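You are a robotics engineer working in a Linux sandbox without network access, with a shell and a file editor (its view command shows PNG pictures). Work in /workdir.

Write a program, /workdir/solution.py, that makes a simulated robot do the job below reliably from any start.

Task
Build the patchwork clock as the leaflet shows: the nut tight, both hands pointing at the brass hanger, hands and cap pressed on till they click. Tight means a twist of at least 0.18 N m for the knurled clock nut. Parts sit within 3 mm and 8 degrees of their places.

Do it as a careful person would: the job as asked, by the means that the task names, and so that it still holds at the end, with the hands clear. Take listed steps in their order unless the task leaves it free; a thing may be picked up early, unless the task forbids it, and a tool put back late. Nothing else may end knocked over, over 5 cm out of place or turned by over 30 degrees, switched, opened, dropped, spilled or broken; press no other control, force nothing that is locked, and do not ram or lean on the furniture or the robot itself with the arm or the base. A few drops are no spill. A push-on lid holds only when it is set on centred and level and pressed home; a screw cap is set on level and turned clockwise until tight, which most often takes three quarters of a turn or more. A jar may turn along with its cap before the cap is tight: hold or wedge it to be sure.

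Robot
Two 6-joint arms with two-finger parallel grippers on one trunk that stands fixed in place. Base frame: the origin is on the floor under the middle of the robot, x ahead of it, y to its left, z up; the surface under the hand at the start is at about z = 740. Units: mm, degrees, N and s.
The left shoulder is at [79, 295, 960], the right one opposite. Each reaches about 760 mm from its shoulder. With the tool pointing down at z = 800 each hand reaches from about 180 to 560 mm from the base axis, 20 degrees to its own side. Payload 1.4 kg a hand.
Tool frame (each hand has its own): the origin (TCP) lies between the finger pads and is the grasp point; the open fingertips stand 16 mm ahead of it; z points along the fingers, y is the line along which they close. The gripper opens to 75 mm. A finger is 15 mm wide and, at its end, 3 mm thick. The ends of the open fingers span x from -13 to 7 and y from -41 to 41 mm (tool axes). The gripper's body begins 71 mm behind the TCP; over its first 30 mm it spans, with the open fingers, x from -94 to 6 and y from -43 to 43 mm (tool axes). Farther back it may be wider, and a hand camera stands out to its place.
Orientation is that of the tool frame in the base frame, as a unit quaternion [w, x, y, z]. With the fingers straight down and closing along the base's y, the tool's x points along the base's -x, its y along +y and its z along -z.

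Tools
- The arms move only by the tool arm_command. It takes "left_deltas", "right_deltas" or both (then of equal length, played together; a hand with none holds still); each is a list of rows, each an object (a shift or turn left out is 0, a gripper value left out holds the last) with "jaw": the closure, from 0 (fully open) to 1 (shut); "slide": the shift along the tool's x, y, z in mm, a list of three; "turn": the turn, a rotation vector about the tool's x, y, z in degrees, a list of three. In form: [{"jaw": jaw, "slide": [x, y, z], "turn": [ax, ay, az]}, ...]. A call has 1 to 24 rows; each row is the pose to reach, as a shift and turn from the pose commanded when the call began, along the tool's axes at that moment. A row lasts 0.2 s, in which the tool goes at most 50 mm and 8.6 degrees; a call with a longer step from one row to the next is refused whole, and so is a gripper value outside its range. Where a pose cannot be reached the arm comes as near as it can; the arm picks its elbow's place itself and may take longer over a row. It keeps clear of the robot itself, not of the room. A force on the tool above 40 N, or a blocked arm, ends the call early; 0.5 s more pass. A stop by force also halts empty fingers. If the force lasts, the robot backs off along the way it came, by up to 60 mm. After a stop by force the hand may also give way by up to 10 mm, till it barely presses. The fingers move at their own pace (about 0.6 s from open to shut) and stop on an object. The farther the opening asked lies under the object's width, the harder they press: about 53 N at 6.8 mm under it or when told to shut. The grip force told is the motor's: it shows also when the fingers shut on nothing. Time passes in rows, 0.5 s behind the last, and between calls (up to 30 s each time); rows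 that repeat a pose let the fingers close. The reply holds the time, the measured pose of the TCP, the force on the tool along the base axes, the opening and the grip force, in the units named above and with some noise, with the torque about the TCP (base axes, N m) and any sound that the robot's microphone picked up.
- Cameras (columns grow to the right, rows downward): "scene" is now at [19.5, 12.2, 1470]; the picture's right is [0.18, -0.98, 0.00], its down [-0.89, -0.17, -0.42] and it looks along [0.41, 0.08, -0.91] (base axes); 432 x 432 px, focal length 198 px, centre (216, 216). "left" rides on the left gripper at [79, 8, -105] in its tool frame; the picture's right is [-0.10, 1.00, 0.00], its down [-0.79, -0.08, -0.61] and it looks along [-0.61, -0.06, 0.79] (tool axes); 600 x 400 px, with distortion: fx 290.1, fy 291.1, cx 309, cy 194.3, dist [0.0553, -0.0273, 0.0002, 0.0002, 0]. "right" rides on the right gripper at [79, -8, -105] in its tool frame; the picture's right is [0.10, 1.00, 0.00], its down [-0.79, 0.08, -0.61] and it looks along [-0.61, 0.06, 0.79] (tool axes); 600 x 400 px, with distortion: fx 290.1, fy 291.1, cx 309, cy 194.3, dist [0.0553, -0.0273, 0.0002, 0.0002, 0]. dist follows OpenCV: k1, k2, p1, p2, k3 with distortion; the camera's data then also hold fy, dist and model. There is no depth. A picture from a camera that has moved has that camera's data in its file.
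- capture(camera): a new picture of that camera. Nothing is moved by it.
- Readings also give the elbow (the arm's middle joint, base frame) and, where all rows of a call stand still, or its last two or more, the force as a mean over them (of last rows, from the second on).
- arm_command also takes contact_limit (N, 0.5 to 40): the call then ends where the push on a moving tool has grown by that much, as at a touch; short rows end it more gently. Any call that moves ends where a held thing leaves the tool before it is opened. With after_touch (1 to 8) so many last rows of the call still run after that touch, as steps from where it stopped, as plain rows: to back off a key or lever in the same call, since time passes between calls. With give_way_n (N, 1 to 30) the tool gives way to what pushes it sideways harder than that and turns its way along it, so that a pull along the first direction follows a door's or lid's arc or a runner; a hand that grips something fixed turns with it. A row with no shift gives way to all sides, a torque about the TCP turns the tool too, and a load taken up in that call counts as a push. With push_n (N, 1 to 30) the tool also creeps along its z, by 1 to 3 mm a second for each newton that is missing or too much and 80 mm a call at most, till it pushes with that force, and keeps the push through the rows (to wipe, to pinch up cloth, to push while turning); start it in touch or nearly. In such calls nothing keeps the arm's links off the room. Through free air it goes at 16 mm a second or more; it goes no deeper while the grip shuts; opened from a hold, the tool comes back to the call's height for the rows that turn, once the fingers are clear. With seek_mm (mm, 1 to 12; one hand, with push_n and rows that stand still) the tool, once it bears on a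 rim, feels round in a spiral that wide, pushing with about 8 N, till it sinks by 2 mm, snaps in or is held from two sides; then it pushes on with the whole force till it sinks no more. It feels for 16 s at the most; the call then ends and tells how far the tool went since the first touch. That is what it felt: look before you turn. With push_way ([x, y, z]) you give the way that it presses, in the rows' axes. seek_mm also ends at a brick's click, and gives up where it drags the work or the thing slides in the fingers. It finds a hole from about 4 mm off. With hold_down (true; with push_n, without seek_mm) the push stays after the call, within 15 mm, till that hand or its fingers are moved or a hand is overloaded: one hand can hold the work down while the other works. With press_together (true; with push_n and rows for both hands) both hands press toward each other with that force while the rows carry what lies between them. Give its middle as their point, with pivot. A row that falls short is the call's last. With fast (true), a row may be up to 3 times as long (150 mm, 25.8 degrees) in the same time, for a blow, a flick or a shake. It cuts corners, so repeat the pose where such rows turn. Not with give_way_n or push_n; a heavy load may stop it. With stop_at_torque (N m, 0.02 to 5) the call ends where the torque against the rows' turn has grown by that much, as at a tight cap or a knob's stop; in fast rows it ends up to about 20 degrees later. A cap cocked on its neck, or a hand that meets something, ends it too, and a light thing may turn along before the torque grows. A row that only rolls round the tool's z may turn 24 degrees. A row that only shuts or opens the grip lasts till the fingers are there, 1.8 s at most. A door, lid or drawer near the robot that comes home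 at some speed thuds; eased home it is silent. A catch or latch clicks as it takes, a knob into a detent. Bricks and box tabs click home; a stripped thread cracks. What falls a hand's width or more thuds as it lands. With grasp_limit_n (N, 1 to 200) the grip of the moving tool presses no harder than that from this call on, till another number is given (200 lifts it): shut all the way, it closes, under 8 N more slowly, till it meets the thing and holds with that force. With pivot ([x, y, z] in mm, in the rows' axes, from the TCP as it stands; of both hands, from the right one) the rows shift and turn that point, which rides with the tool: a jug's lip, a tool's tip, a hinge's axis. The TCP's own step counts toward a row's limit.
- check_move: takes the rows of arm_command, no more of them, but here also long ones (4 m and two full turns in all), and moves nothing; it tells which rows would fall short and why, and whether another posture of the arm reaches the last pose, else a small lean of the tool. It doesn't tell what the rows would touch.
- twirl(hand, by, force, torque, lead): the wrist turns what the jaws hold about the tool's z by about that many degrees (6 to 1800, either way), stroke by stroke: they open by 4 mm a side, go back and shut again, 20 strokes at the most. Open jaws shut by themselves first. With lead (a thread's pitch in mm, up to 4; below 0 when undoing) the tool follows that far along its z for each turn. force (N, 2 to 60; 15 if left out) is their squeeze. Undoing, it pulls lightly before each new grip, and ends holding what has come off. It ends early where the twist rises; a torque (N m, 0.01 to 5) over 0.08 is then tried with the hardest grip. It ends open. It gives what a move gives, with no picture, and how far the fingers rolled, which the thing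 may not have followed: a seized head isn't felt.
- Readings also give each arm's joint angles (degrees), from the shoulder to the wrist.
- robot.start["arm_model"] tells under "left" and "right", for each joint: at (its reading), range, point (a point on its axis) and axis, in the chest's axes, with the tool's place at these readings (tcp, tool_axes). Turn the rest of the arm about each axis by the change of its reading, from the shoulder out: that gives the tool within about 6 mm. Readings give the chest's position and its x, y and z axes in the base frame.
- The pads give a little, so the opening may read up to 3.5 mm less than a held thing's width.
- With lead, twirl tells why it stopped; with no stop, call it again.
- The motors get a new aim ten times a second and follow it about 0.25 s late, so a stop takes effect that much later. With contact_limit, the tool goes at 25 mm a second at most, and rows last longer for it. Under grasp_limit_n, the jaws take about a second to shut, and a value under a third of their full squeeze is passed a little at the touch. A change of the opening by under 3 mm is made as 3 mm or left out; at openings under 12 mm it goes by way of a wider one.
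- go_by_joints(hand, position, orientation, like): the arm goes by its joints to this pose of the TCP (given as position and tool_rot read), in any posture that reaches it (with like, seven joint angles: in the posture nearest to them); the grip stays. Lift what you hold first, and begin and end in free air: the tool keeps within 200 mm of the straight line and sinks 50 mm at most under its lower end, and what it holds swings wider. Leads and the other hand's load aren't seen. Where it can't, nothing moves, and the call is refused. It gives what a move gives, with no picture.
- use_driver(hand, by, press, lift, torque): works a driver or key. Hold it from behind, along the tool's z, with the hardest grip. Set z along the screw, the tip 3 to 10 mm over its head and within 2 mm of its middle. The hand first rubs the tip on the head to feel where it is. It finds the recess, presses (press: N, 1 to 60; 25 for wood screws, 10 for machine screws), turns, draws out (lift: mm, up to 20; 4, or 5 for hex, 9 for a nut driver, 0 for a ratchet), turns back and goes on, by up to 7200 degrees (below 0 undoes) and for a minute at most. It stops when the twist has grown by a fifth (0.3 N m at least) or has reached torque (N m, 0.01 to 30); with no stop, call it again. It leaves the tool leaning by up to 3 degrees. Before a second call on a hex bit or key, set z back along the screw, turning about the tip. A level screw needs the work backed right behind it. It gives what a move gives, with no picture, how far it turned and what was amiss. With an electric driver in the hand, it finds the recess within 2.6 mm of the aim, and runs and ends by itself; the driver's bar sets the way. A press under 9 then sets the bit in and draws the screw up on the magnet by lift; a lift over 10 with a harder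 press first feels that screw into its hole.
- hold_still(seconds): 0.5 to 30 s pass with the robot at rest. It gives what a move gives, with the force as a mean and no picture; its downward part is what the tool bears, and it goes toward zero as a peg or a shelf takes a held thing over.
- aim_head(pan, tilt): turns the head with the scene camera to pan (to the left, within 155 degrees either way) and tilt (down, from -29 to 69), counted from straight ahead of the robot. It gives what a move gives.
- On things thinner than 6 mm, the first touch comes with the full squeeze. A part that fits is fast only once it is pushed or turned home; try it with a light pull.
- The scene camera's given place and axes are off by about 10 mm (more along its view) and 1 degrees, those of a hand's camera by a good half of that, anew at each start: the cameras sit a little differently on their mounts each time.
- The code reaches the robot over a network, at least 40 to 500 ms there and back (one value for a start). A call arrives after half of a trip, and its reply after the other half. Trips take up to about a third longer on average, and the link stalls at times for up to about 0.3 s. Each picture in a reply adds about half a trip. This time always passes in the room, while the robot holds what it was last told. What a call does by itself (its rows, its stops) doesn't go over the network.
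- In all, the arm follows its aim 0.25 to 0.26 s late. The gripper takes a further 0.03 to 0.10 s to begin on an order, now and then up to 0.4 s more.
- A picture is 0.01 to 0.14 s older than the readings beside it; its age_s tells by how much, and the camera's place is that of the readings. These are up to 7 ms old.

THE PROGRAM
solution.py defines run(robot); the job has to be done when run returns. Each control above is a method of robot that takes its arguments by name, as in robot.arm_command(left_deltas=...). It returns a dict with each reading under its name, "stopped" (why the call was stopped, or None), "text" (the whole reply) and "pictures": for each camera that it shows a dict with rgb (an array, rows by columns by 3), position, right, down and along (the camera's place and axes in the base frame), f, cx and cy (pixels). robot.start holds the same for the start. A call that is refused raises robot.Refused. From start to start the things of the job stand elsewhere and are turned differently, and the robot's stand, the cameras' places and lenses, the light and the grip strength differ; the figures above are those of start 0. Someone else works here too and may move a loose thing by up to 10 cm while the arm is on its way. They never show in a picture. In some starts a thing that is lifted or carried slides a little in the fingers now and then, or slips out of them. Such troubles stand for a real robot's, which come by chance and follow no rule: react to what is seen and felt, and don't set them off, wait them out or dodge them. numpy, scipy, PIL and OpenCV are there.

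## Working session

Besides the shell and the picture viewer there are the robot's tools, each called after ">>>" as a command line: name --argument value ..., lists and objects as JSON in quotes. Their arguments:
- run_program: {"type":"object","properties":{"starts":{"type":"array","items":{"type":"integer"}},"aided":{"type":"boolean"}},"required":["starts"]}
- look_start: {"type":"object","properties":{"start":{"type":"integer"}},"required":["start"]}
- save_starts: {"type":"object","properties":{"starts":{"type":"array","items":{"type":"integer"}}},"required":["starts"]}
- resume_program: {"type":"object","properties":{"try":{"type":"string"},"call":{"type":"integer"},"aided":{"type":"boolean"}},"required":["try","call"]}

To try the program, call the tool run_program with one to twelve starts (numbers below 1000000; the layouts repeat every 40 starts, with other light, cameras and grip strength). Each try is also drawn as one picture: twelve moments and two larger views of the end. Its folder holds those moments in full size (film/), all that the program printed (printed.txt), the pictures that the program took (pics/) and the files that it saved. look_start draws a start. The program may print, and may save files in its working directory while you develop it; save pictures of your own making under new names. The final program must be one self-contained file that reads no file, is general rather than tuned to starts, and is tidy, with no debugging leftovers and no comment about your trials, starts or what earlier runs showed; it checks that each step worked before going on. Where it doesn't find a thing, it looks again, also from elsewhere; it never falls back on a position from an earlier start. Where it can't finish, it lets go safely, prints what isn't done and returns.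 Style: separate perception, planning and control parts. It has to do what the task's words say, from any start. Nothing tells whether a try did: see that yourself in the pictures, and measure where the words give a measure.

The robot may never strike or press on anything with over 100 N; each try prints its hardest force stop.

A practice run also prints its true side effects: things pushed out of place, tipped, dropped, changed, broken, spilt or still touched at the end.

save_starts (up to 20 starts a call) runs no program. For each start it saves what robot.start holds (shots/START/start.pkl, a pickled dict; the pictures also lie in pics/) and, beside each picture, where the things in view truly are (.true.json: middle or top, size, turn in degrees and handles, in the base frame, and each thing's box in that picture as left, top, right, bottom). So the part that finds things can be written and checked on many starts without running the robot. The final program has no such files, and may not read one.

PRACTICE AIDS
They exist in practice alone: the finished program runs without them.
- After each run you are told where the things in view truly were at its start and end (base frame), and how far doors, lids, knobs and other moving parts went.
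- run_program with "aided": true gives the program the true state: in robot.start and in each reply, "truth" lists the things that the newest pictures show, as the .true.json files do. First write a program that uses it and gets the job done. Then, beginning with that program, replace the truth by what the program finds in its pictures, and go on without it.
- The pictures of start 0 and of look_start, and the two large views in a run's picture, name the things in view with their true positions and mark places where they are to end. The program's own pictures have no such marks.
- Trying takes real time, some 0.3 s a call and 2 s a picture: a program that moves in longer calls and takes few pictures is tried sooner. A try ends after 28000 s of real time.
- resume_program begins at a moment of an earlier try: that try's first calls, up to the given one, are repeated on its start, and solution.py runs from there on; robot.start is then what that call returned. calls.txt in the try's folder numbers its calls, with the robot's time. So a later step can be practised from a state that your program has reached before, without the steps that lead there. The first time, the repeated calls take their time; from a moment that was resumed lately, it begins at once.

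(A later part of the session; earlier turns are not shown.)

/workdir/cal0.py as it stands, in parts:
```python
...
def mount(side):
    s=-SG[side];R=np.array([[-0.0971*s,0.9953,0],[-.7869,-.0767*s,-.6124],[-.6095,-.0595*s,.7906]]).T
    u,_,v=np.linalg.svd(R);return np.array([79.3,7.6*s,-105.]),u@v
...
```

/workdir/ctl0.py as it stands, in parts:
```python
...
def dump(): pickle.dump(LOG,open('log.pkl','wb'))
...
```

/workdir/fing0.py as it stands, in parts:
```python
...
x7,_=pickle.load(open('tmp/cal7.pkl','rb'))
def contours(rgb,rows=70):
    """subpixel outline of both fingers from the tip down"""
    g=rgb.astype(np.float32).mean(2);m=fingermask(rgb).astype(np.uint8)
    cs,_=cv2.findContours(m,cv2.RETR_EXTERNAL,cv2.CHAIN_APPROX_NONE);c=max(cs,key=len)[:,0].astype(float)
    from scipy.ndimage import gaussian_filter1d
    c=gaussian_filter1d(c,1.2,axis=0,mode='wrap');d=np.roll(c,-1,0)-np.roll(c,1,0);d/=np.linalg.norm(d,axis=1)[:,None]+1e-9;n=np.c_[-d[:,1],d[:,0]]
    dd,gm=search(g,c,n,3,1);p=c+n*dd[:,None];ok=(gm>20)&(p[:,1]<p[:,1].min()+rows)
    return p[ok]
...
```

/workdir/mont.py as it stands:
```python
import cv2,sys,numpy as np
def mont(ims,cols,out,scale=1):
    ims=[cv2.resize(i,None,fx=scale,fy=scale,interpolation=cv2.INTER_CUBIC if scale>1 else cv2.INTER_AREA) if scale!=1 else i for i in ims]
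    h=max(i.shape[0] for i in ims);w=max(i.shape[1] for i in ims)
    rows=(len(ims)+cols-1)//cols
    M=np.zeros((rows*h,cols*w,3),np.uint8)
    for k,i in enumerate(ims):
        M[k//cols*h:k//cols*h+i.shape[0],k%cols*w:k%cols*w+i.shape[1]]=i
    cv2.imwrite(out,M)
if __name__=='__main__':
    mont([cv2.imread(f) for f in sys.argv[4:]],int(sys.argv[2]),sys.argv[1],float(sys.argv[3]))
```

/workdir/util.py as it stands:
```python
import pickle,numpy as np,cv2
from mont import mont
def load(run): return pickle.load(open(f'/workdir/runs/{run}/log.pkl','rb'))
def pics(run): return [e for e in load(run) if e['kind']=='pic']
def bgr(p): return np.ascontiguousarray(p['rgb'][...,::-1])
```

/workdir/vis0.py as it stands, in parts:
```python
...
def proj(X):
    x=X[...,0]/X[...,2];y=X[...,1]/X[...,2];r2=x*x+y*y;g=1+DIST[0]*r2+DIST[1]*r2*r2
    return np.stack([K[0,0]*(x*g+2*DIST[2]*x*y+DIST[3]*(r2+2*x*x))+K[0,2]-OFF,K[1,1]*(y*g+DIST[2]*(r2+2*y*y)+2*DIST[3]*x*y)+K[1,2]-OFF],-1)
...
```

>>> run_program --starts '[7]' --aided true

```text
start 7: the program ran to its end; ended at 104 s after 58 calls; force stops 0; side effects: dp petal is still touched; picture: runs/008_start7/film.png
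truly, at the start (base frame, mm): clock back plate middle [395.0, 75.0, 777.0], turned -90.0 degrees; red fabric petal middle [364.0, 242.0, 746.0], turned 121.0 degrees; yellow fabric petal middle [265.0, 241.0, 746.0], turned 11.0 degrees; green fabric petal middle [308.0, -185.0, 746.0], turned -2.0 degrees; blue fabric petal middle [214.0, 539.0, 746.0], turned -158.0 degrees; purple fabric petal middle [196.0, 109.0, 746.0], turned 51.0 degrees; pink fabric petal middle [557.0, -175.0, 746.0], turned 39.0 degrees; red fabric petal middle [211.0, 321.0, 746.0], turned -95.0 degrees; yellow fabric petal middle [456.0, -434.0, 746.0], turned -57.0 degrees; green fabric petal middle [435.0, 480.0, 746.0], turned 29.0 degrees; blue fabric petal middle [291.0, -73.0, 746.0], turned -45.0 degrees; purple fabric petal middle [575.0, -289.0, 746.0], turned 53.0 degrees; pink fabric petal middle [255.0, 430.0, 746.0], turned -141.0 degrees; centre medallion middle [413.0, 385.0, 744.0], turned -135.0 degrees; knurled clock nut middle [319.0, 345.0, 744.0], turned -4.0 degrees; short hour hand middle [230.0, -236.0, 743.0], turned -57.0 degrees
truly, at the end (base frame, mm): clock back plate middle [395.0, 75.0, 777.0], turned -90.0 degrees; red fabric petal middle [383.0, 8.0, 973.0], turned 111.0 degrees; yellow fabric petal middle [265.0, 241.0, 746.0], turned 11.0 degrees; green fabric petal middle [308.0, -185.0, 746.0], turned -2.0 degrees; blue fabric petal middle [214.0, 539.0, 746.0], turned -158.0 degrees; purple fabric petal middle [196.0, 109.0, 746.0], turned 51.0 degrees; pink fabric petal middle [557.0, -175.0, 746.0], turned 39.0 degrees; red fabric petal middle [211.0, 321.0, 746.0], turned -95.0 degrees; yellow fabric petal middle [456.0, -434.0, 746.0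], turned -57.0 degrees; green fabric petal middle [435.0, 480.0, 746.0], turned 29.0 degrees; blue fabric petal middle [291.0, -73.0, 746.0], turned -45.0 degrees; purple fabric petal middle [575.0, -289.0, 746.0], turned 53.0 degrees; pink fabric petal middle [255.0, 430.0, 746.0], turned -141.0 degrees; centre medallion middle [413.0, 385.0, 744.0], turned -135.0 degrees; knurled clock nut middle [319.0, 345.0, 744.0], turned -4.0 degrees; short hour hand middle [230.0, -236.0, 743.0], turned -57.0 degrees
 -3.51]
[-0.18  0.45 -1.42 -0.31 -1.26  1.75]
   settle [  0.6   -0.19 -10.4   -0.05   0.05  -0.25]
   settle [-1.7  -0.09  0.2   0.12  0.32  0.33]
   settle [ 3.95  0.11  2.44  0.14 -0.96  0.18]
   settle [ 2.03  0.11  1.65 -0.09 -0.49 -0.22]
   settle [ 1.25  0.06  1.53 -0.05 -0.33 -0.12]
   settle [-0.63  0.26  1.3  -0.07  0.12 -0.  ]
1 [479.7  270.08 745.41] [ 6.5  0.7 -1.7] [-0.06  0.01  0.03] [-0.31 -1.2   0.42  0.21  0.56  0.65]
2 [479.56 270.09 745.37] [ 4.7 -0.1 -1.9] [-0.06 -0.02  0.09] [-0.3  -0.93  0.57 -0.09  0.63  0.56]
3 [479.7  270.23 745.27] [ 4.9  0.7 -0.6] [-0.06  0.08  0.05] [-0.3  -0.61  0.62 -0.23  0.66  0.51]
4 [478.1  270.16 743.43] [ 6.2 -0.3  0. ] [-0.06  0.08  0.06] [-0.29 -0.31  0.23 -0.11  0.78  0.52]
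5 [477.46 271.1  742.91] [-1.2 -0.1  0.2] [-0.06 -0.02  0.07] [-0.27 -0.05  0.27 -0.35  0.49  0.54]
6 [477.58 271.01 742.78] [0.6 0.5 0.3] [-0.04  0.04  0.08] [-0.26  0.24  0.38 -0.55  0.57  0.56]
8 [478.97 270.87 740.47] [ 3.6 -0.4  1.1] [-0.03  0.1   0.05] [-0.25  0.77  0.24 -0.13  0.73  0.47]
10 [478.76 271.24 740.12] [-1.5  0.7  2. ] [-0.09  0.05  0.04] [-0.22  1.27  0.55 -0.69  0.66  0.57]
12 [478.98 271.6  738.39] [-5.   0.2  5.6] [ 0.   -0.08  0.07] [-0.27  1.86  0.38 -0.54  0.82  0.5 ]
15 [478.95 271.69 738.06] [-3.2  0.1  8.4] [-0.07 -0.01  0.02] [-0.26  2.68  0.77 -1.27  0.98  0.49]
18 [478.9  272.02 737.43] [-1.7 -0.2 10.9] [-0.02  0.04  0.08] [-0.27  3.47  1.15 -1.96  1.12  0.45]
15 [478.93 271.67 737.82] [-3.   0.5  8.4] [-0.02 -0.04  0.01] [-0.22  2.65  0.78 -1.25  0.9   0.5 ]
10 [478.94 271.22 738.63] [0.8 0.3 2.9] [-0.01  0.03  0.04] [-0.17  1.3   0.15 -0.1   0.58  0.48]
5 [476.09 271.64 739.85] [-2.9  1.1 -0.6] [-0.05 -0.08  0.05] [-0.21 -0.07 -0.47  0.41  0.27  0.41]
0 [472.25 271.76 741.21] [ 0.8 -0.2 -3.2] [ 0.   -0.06  0.08] [-0.25 -1.44 -1.1   0.72  0.07  0.29]
   settle [ 0.17  0.08 -1.41 -0.01 -0.04  0.34]
   settle [ 1.19 -0.2   1.44 -0.14 -0.23  0.18]
   settle [ 0.99  0.04  0.95 -0.04 -0.14 -0.06]
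   settle [-0.04 -0.17  0.62 -0.18  0.09  0.12]
[-0.31 -0.85  0.6   0.12 -0.   -0.11]
   settle [-0.31 -0.82  0.6   0.12 -0.   -0.11]
   settle [-0.29 -0.39  0.67  0.12  0.   -0.01]
   settle [ 0.49  0.57  1.52  0.56 -0.24 -0.1 ]
   settle [ 0.42 -0.13  0.67  0.39 -0.2  -0.01]
   settle [-0.04  0.03  0.59  0.39 -0.07 -0.1 ]
58.1 15.7
0.9667246162758137 [ 354.68  -79.28 1011.69]
1.0011945723279572 [ 389.91  -74.8  1029.43]
0.7086388401381847 [ 375.58  -59.93 1048.1 ]
0.8853177060749167 [ 444.7   -61.15 1011.46]
```

```bash
cd /workdir; grep -v "^left_\|^right_" runs/008_start7/printed.txt | head -50; python3 -c "
from util import *
P=pics('008_start7')
mont([bgr(e['pic'])[0:260,150:470] for e in P[1:]],4,'tmp/m.png',1.5)
"
```

```text
clock: 1.5
chest position: [-0.1, 0.0, 960.1]
chest axes: [[1.0, -0.0001, 0.0], [0.0001, 1.0, 0.0], [0.0, 0.0, 1.0]]
head pan, tilt: [10.5, 65.6] [-0.53 -0.93  0.85 -1.32  1.33 -3.51]
[-0.18  0.45 -1.42 -0.31 -1.26  1.75]
   settle [  0.6   -0.19 -10.4   -0.05   0.05  -0.25]
   settle [-1.7  -0.09  0.2   0.12  0.32  0.33]
   settle [ 3.95  0.11  2.44  0.14 -0.96  0.18]
   settle [ 2.03  0.11  1.65 -0.09 -0.49 -0.22]
   settle [ 1.25  0.06  1.53 -0.05 -0.33 -0.12]
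   settle [-0.63  0.26  1.3  -0.07  0.12 -0.  ]
1 [479.7  270.08 745.41] [ 6.5  0.7 -1.7] [-0.06  0.01  0.03] [-0.31 -1.2   0.42  0.21  0.56  0.65]
2 [479.56 270.09 745.37] [ 4.7 -0.1 -1.9] [-0.06 -0.02  0.09] [-0.3  -0.93  0.57 -0.09  0.63  0.56]
3 [479.7  270.23 745.27] [ 4.9  0.7 -0.6] [-0.06  0.08  0.05] [-0.3  -0.61  0.62 -0.23  0.66  0.51]
4 [478.1  270.16 743.43] [ 6.2 -0.3  0. ] [-0.06  0.08  0.06] [-0.29 -0.31  0.23 -0.11  0.78  0.52]
5 [477.46 271.1  742.91] [-1.2 -0.1  0.2] [-0.06 -0.02  0.07] [-0.27 -0.05  0.27 -0.35  0.49  0.54]
6 [477.58 271.01 742.78] [0.6 0.5 0.3] [-0.04  0.04  0.08] [-0.26  0.24  0.38 -0.55  0.57  0.56]
8 [478.97 270.87 740.47] [ 3.6 -0.4  1.1] [-0.03  0.1   0.05] [-0.25  0.77  0.24 -0.13  0.73  0.47]
10 [478.76 271.24 740.12] [-1.5  0.7  2. ] [-0.09  0.05  0.04] [-0.22  1.27  0.55 -0.69  0.66  0.57]
12 [478.98 271.6  738.39] [-5.   0.2  5.6] [ 0.   -0.08  0.07] [-0.27  1.86  0.38 -0.54  0.82  0.5 ]
15 [478.95 271.69 738.06] [-3.2  0.1  8.4] [-0.07 -0.01  0.02] [-0.26  2.68  0.77 -1.27  0.98  0.49]
18 [478.9  272.02 737.43] [-1.7 -0.2 10.9] [-0.02  0.04  0.08] [-0.27  3.47  1.15 -1.96  1.12  0.45]
15 [478.93 271.67 737.82] [-3.   0.5  8.4] [-0.02 -0.04  0.01] [-0.22  2.65  0.78 -1.25  0.9   0.5 ]
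10 [478.94 271.22 738.63] [0.8 0.3 2.9] [-0.01  0.03  0.04] [-0.17  1.3   0.15 -0.1   0.58  0.48]
5 [476.09 271.64 739.85] [-2.9  1.1 -0.6] [-0.05 -0.08  0.05] [-0.21 -0.07 -0.47  0.41  0.27  0.41]
0 [472.25 271.76 741.21] [ 0.8 -0.2 -3.2] [ 0.   -0.06  0.08] [-0.25 -1.44 -1.1   0.72  0.07  0.29]
   settle [ 0.17  0.08 -1.41 -0.01 -0.04  0.34]
   settle [ 1.19 -0.2   1.44 -0.14 -0.23  0.18]
   settle [ 0.99  0.04  0.95 -0.04 -0.14 -0.06]
   settle [-0.04 -0.17  0.62 -0.18  0.09  0.12]
[-0.31 -0.85  0.6   0.12 -0.   -0.11]
   settle [-0.31 -0.82  0.6   0.12 -0.   -0.11]
   settle [-0.29 -0.39  0.67  0.12  0.   -0.01]
   settle [ 0.49  0.57  1.52  0.56 -0.24 -0.1 ]
   settle [ 0.42 -0.13  0.67  0.39 -0.2  -0.01]
   settle [-0.04  0.03  0.59  0.39 -0.07 -0.1 ]
58.1 15.7
0.9667246162758137 [ 354.68  -79.28 1011.69]
1.0011945723279572 [ 389.91  -74.8  1029.43]
0.7086388401381847 [ 375.58  -59.93 1048.1 ]
0.8853177060749167 [ 444.7   -61.15 1011.46]
```

View /workdir/tmp/m.png

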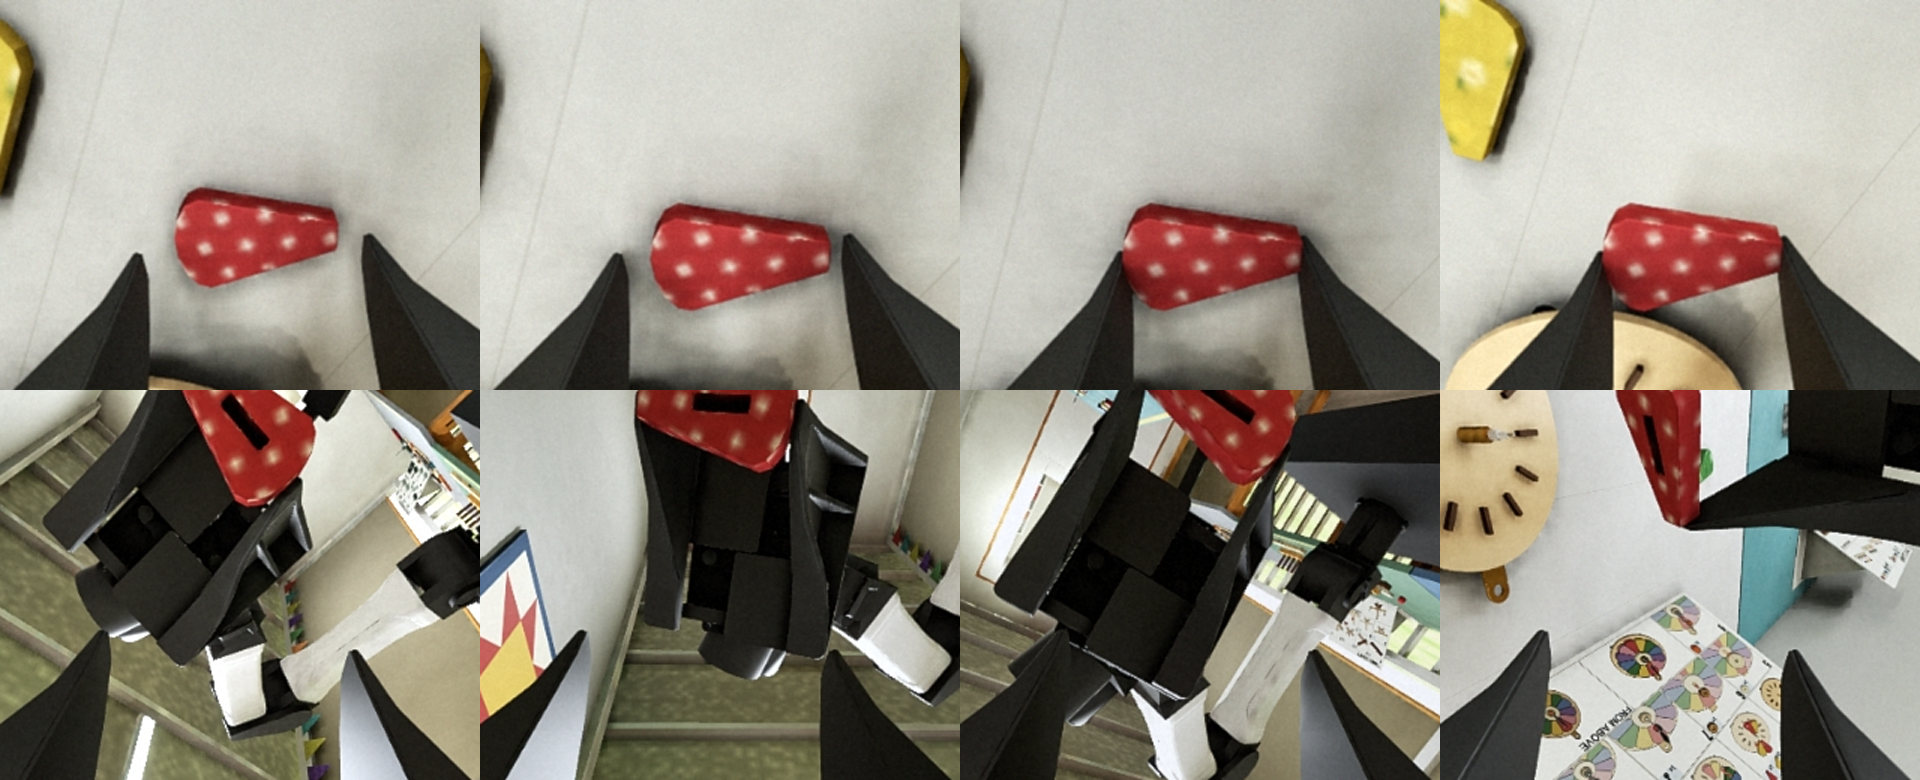

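```bash
cd /workdir; cat > fing1.py <<'E'
from fing0 import *
from scipy.sparse import lil_matrix
obs=[];groups=[]
P=pics('007_start7')
for side,E in (('left',P[:4]),('right',P[8:12])):
    groups.append(side)
    for e in E: obs.append((len(groups)-1,e['reply'][side+'_grip_width'],contours(e['pic']['rgb'],110)))
for i in range(20):
    d=pickle.load(open(f'shots/{i}/start.pkl','rb'))
    for side in ('left','right'):
        if i==7: continue
        groups.append(side);obs.append((len(groups)-1,75.,contours(d['pictures'][side]['rgb'],110)))
Z=[-30,-18,-8,4]
V0=np.array([[5,22,-30],[5,14,-18],[5,7.5,-8],[4,3,16],[4,.5,16],[-3,0,16],[-8,0,8],[-14,0,-5],[-24,0,-30]],float)
free=np.ones_like(V0,bool);free[[0,1,7,8],2]=False
def dist(p,u):
    a=u[:-1];d=u[1:]-a;L=(d*d).sum(1);t=((p[:,None]-a)*d).sum(2)/L;tc=np.clip(t,0,1)
    e=p[:,None]-a-tc[...,None]*d;D=np.linalg.norm(e,axis=2);k=D.argmin(1);i=np.arange(len(p))
    sg=np.sign(d[k,0]*e[i,k,1]-d[k,1]*e[i,k,0]);end=((k==0)&(t[i,k]<0))|((k==len(a)-1)&(t[i,k]>1))
    return D[i,k]*sg,end
def curves(V,m,side,w):
    mp,mR=mount(side);mp=mp+m[:3];mR=mR@Rv(m[3:6])
    W=np.concatenate([V[:-1,None]+(V[1:]-V[:-1])[:,None]*np.array([0,.5])[None,:,None]]).reshape(-1,3);W=np.r_[W,V[-1:]]
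    return [proj(((W+[0,w/2,0])*[1,s,1]-mp)@mR) for s in (-1,1)]
M=np.zeros((len(groups),7));V=V0.copy()
def res(V,m,side,w,p):
    c=curves(V,m,side,w);(d0,e0),(d1,e1)=dist(p,c[0]),dist(p,c[1]);a=abs(d0)<abs(d1)
    return np.where(a,d0,-d1)+m[6],np.where(a,e0,e1)
for g,w,p in obs:
    if w>70:
        M[g,:3]=least_squares(lambda m:(lambda r:r[0]*~r[1])(res(V,np.r_[m,0,0,0,0],groups[g],w,p)),np.zeros(3),loss='cauchy',f_scale=3).x
nf=free.sum()
for it,gate in enumerate((8,4,2,1.5,1.)):
    sel=[]
    for g,w,p in obs:
        r,e=res(V,M[g],groups[g],w,p);sel.append(p[(abs(r)<gate)&~e][::2])
    def f(x):
        W=V.copy();W[free]=x[:nf];m=x[nf:].reshape(-1,7)
        return np.concatenate([res(W,m[g],groups[g],w,p)[0]*(2 if g<2 else 1) for (g,w,_),p in zip(obs,sel)]+[(m/[5,5,5,.6,.6,.6,.3]*.3).ravel(),(W-V0)[free]*.05,[(W[3,2]-W[4,2])*2,(W[5,2]-W[4,2])*2]])
    n=len(f(np.r_[V[free],M.ravel()]));S=lil_matrix((n,nf+M.size),dtype=int);o=0
    for (g,w,_),p in zip(obs,sel): S[o:o+len(p),:nf]=1;S[o:o+len(p),nf+7*g:nf+7*g+7]=1;o+=len(p)
    for k in range(M.size): S[o+k,nf+k]=1
    S[o+M.size:,:nf]=1
    s=least_squares(f,np.r_[V[free],M.ravel()],jac_sparsity=S,x_scale='jac',max_nfev=25,tr_options=dict(atol=1e-10,btol=1e-10,maxiter=3000));V[free]=s.x[:nf];M=s.x[nf:].reshape(-1,7)
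    print(it,np.median(abs(s.fun[:o])),o)
print(V.round(2).tolist());print(M[:2],M.mean(0),M.std(0),sep='\n')
for side,x,m in (('left',x7[:12],M[0]),('right',x7[12:24],M[1])):
    mp,mR=mount(side);c=((V[4]*[1,0,1])-mp-m[:3])@(mR@Rv(m[3:6]));print('tip via kin',mR@Rv(x[9:12])@c+mp+x[6:9])
pickle.dump((V,M),open('tmp/finger.pkl','wb'))
E
time python3 fing1.py
```

```text
0 0.08400452266775384 7564
1 0.08163936584108789 7676
2 0.07484422314831489 7644
3 0.07184927292034254 7620
4 0.06913057433595275 7596
[[5.64, 17.05, -30.0], [5.61, 12.05, -18.0], [5.45, 7.67, -7.1], [5.44, 2.73, 20.36], [4.54, 0.34, 20.53], [-5.62, 0.28, 20.44], [-18.41, 0.25, 6.16], [-28.4, 0.92, -5.0], [-49.51, 2.18, -30.0]]
[[ 3.03 -4.35 -2.35  0.34  0.12 -0.09 -0.04]
 [-0.59  3.3   9.71 -0.15 -0.11  0.29  0.13]]
[ 0.86 -0.16  2.87  0.07  0.09  0.02  0.01]
[4.77 3.42 5.52 0.29 0.33 0.31 0.1 ]
tip via kin [ 5.69  1.41 14.72]
tip via kin [ 4.45 -1.13 14.19]
real	2m13.197s
user	2m11.487s
sys	0m0.344s
```

```bash
cd /workdir; cat > an6.py <<'E'
import json,pickle,numpy as np,cv2
np.set_printoptions(precision=2,suppress=True,linewidth=200)
S={};W=[]
for i in range(20):
    d=pickle.load(open(f'shots/{i}/start.pkl','rb'))
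    for side in ('left','right'):
        rgb=d['pictures'][side]['rgb'].astype(float)
        for t in json.load(open(f'shots/{i}/pics/000_{side}.true.json'))['things']:
            if 'box' not in t: continue
            l,tp,r,b=t['box']
            if l<8 or tp<8 or r>590 or b>200: continue
            ring=np.r_[rgb[tp-7:tp-4,l:r].reshape(-1,3),rgb[b+4:b+7,l:r].reshape(-1,3),rgb[tp:b,l-7:l-4].reshape(-1,3),rgb[tp:b,r+4:r+7].reshape(-1,3)]
            w=np.median(ring,0)
            if ring.min()<60: continue
            W.append(w)
            n=(rgb[tp:b,l:r]/w).reshape(-1,3).astype(np.float32);hsv=cv2.cvtColor(n[None],cv2.COLOR_RGB2HSV)[0]
            nm=t['name'].split()[0]
            sel=hsv[:,1]>(np.percentile(hsv[:,1],95)*.6) if nm not in('short','long') else hsv[:,2]<.5
            h=np.degrees(np.angle(np.exp(1j*np.radians(hsv[sel,0])).sum()))
            dh=(hsv[sel,0]-h+180)%360-180
            S.setdefault(nm,[]).append([h,dh.std(),np.median(hsv[sel,1]),np.median(hsv[sel,2])])
for k,v in S.items():
    v=np.array(v);print(k,len(v),'min',v.min(0),'med',np.median(v,0),'max',v.max(0))
W=np.array(W);print(W.min(0),W.max(0),(W/W[:,1:2]).min(0),(W/W[:,1:2]).max(0))
from util import *
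for e in pics('008_start7')[:1]+pics('007_start7')[20:50:6]: print([t for t in e['truth'] if 'petal' not in t['name'] and 'plate' not in t['name'] and ('leaf' in t['name'] or 'cap' in t['name'])])
E
python3 an6.py
```

```text
pink 9 min [-27.77   1.98   0.31   0.89] med [-22.46   3.61   0.35   0.93] max [-20.38   5.74   0.37   0.99]
centre 11 min [40.45  2.17  0.06  0.43] med [43.2   2.92  0.16  0.57] max [51.79  5.09  0.44  1.21]
knurled 13 min [31.55  0.84  0.75  0.36] med [34.28  1.58  0.81  0.47] max [36.71  2.8   0.87  0.64]
short 17 min [-178.11   11.74    0.03    0.08] med [-129.97   62.01    0.12    0.17] max [ 72.85 101.09   0.26   0.31]
green 23 min [112.56   1.51   0.47   0.15] med [116.2    2.57   0.51   0.51] max [120.26   5.21   0.7    0.61]
purple 24 min [-94.41   1.33   0.38   0.7 ] med [-91.26   2.08   0.46   0.77] max [-87.73   4.87   0.48   0.82]
red 12 min [-1.1   0.74  0.63  0.82] med [-0.49  1.28  0.68  0.87] max [1.32 1.8  0.74 0.93]
blue 14 min [-140.22    1.08    0.45    0.68] med [-138.61    1.66    0.53    0.76] max [-137.9     2.49    0.64    0.9 ]
yellow 14 min [45.31  1.36  0.53  1.  ] med [49.27  1.88  0.63  1.09] max [55.28  6.16  0.7   1.18]
long 1 min [-119.84  103.05    0.05    0.2 ] med [-119.84  103.05    0.05    0.2 ] max [-119.84  103.05    0.05    0.2 ]
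[127. 131. 124.] [255. 255. 253.] [0.92 1.   0.86] [1.08 1.   1.03]
[]
[]
[]
[]
[]
[]
```

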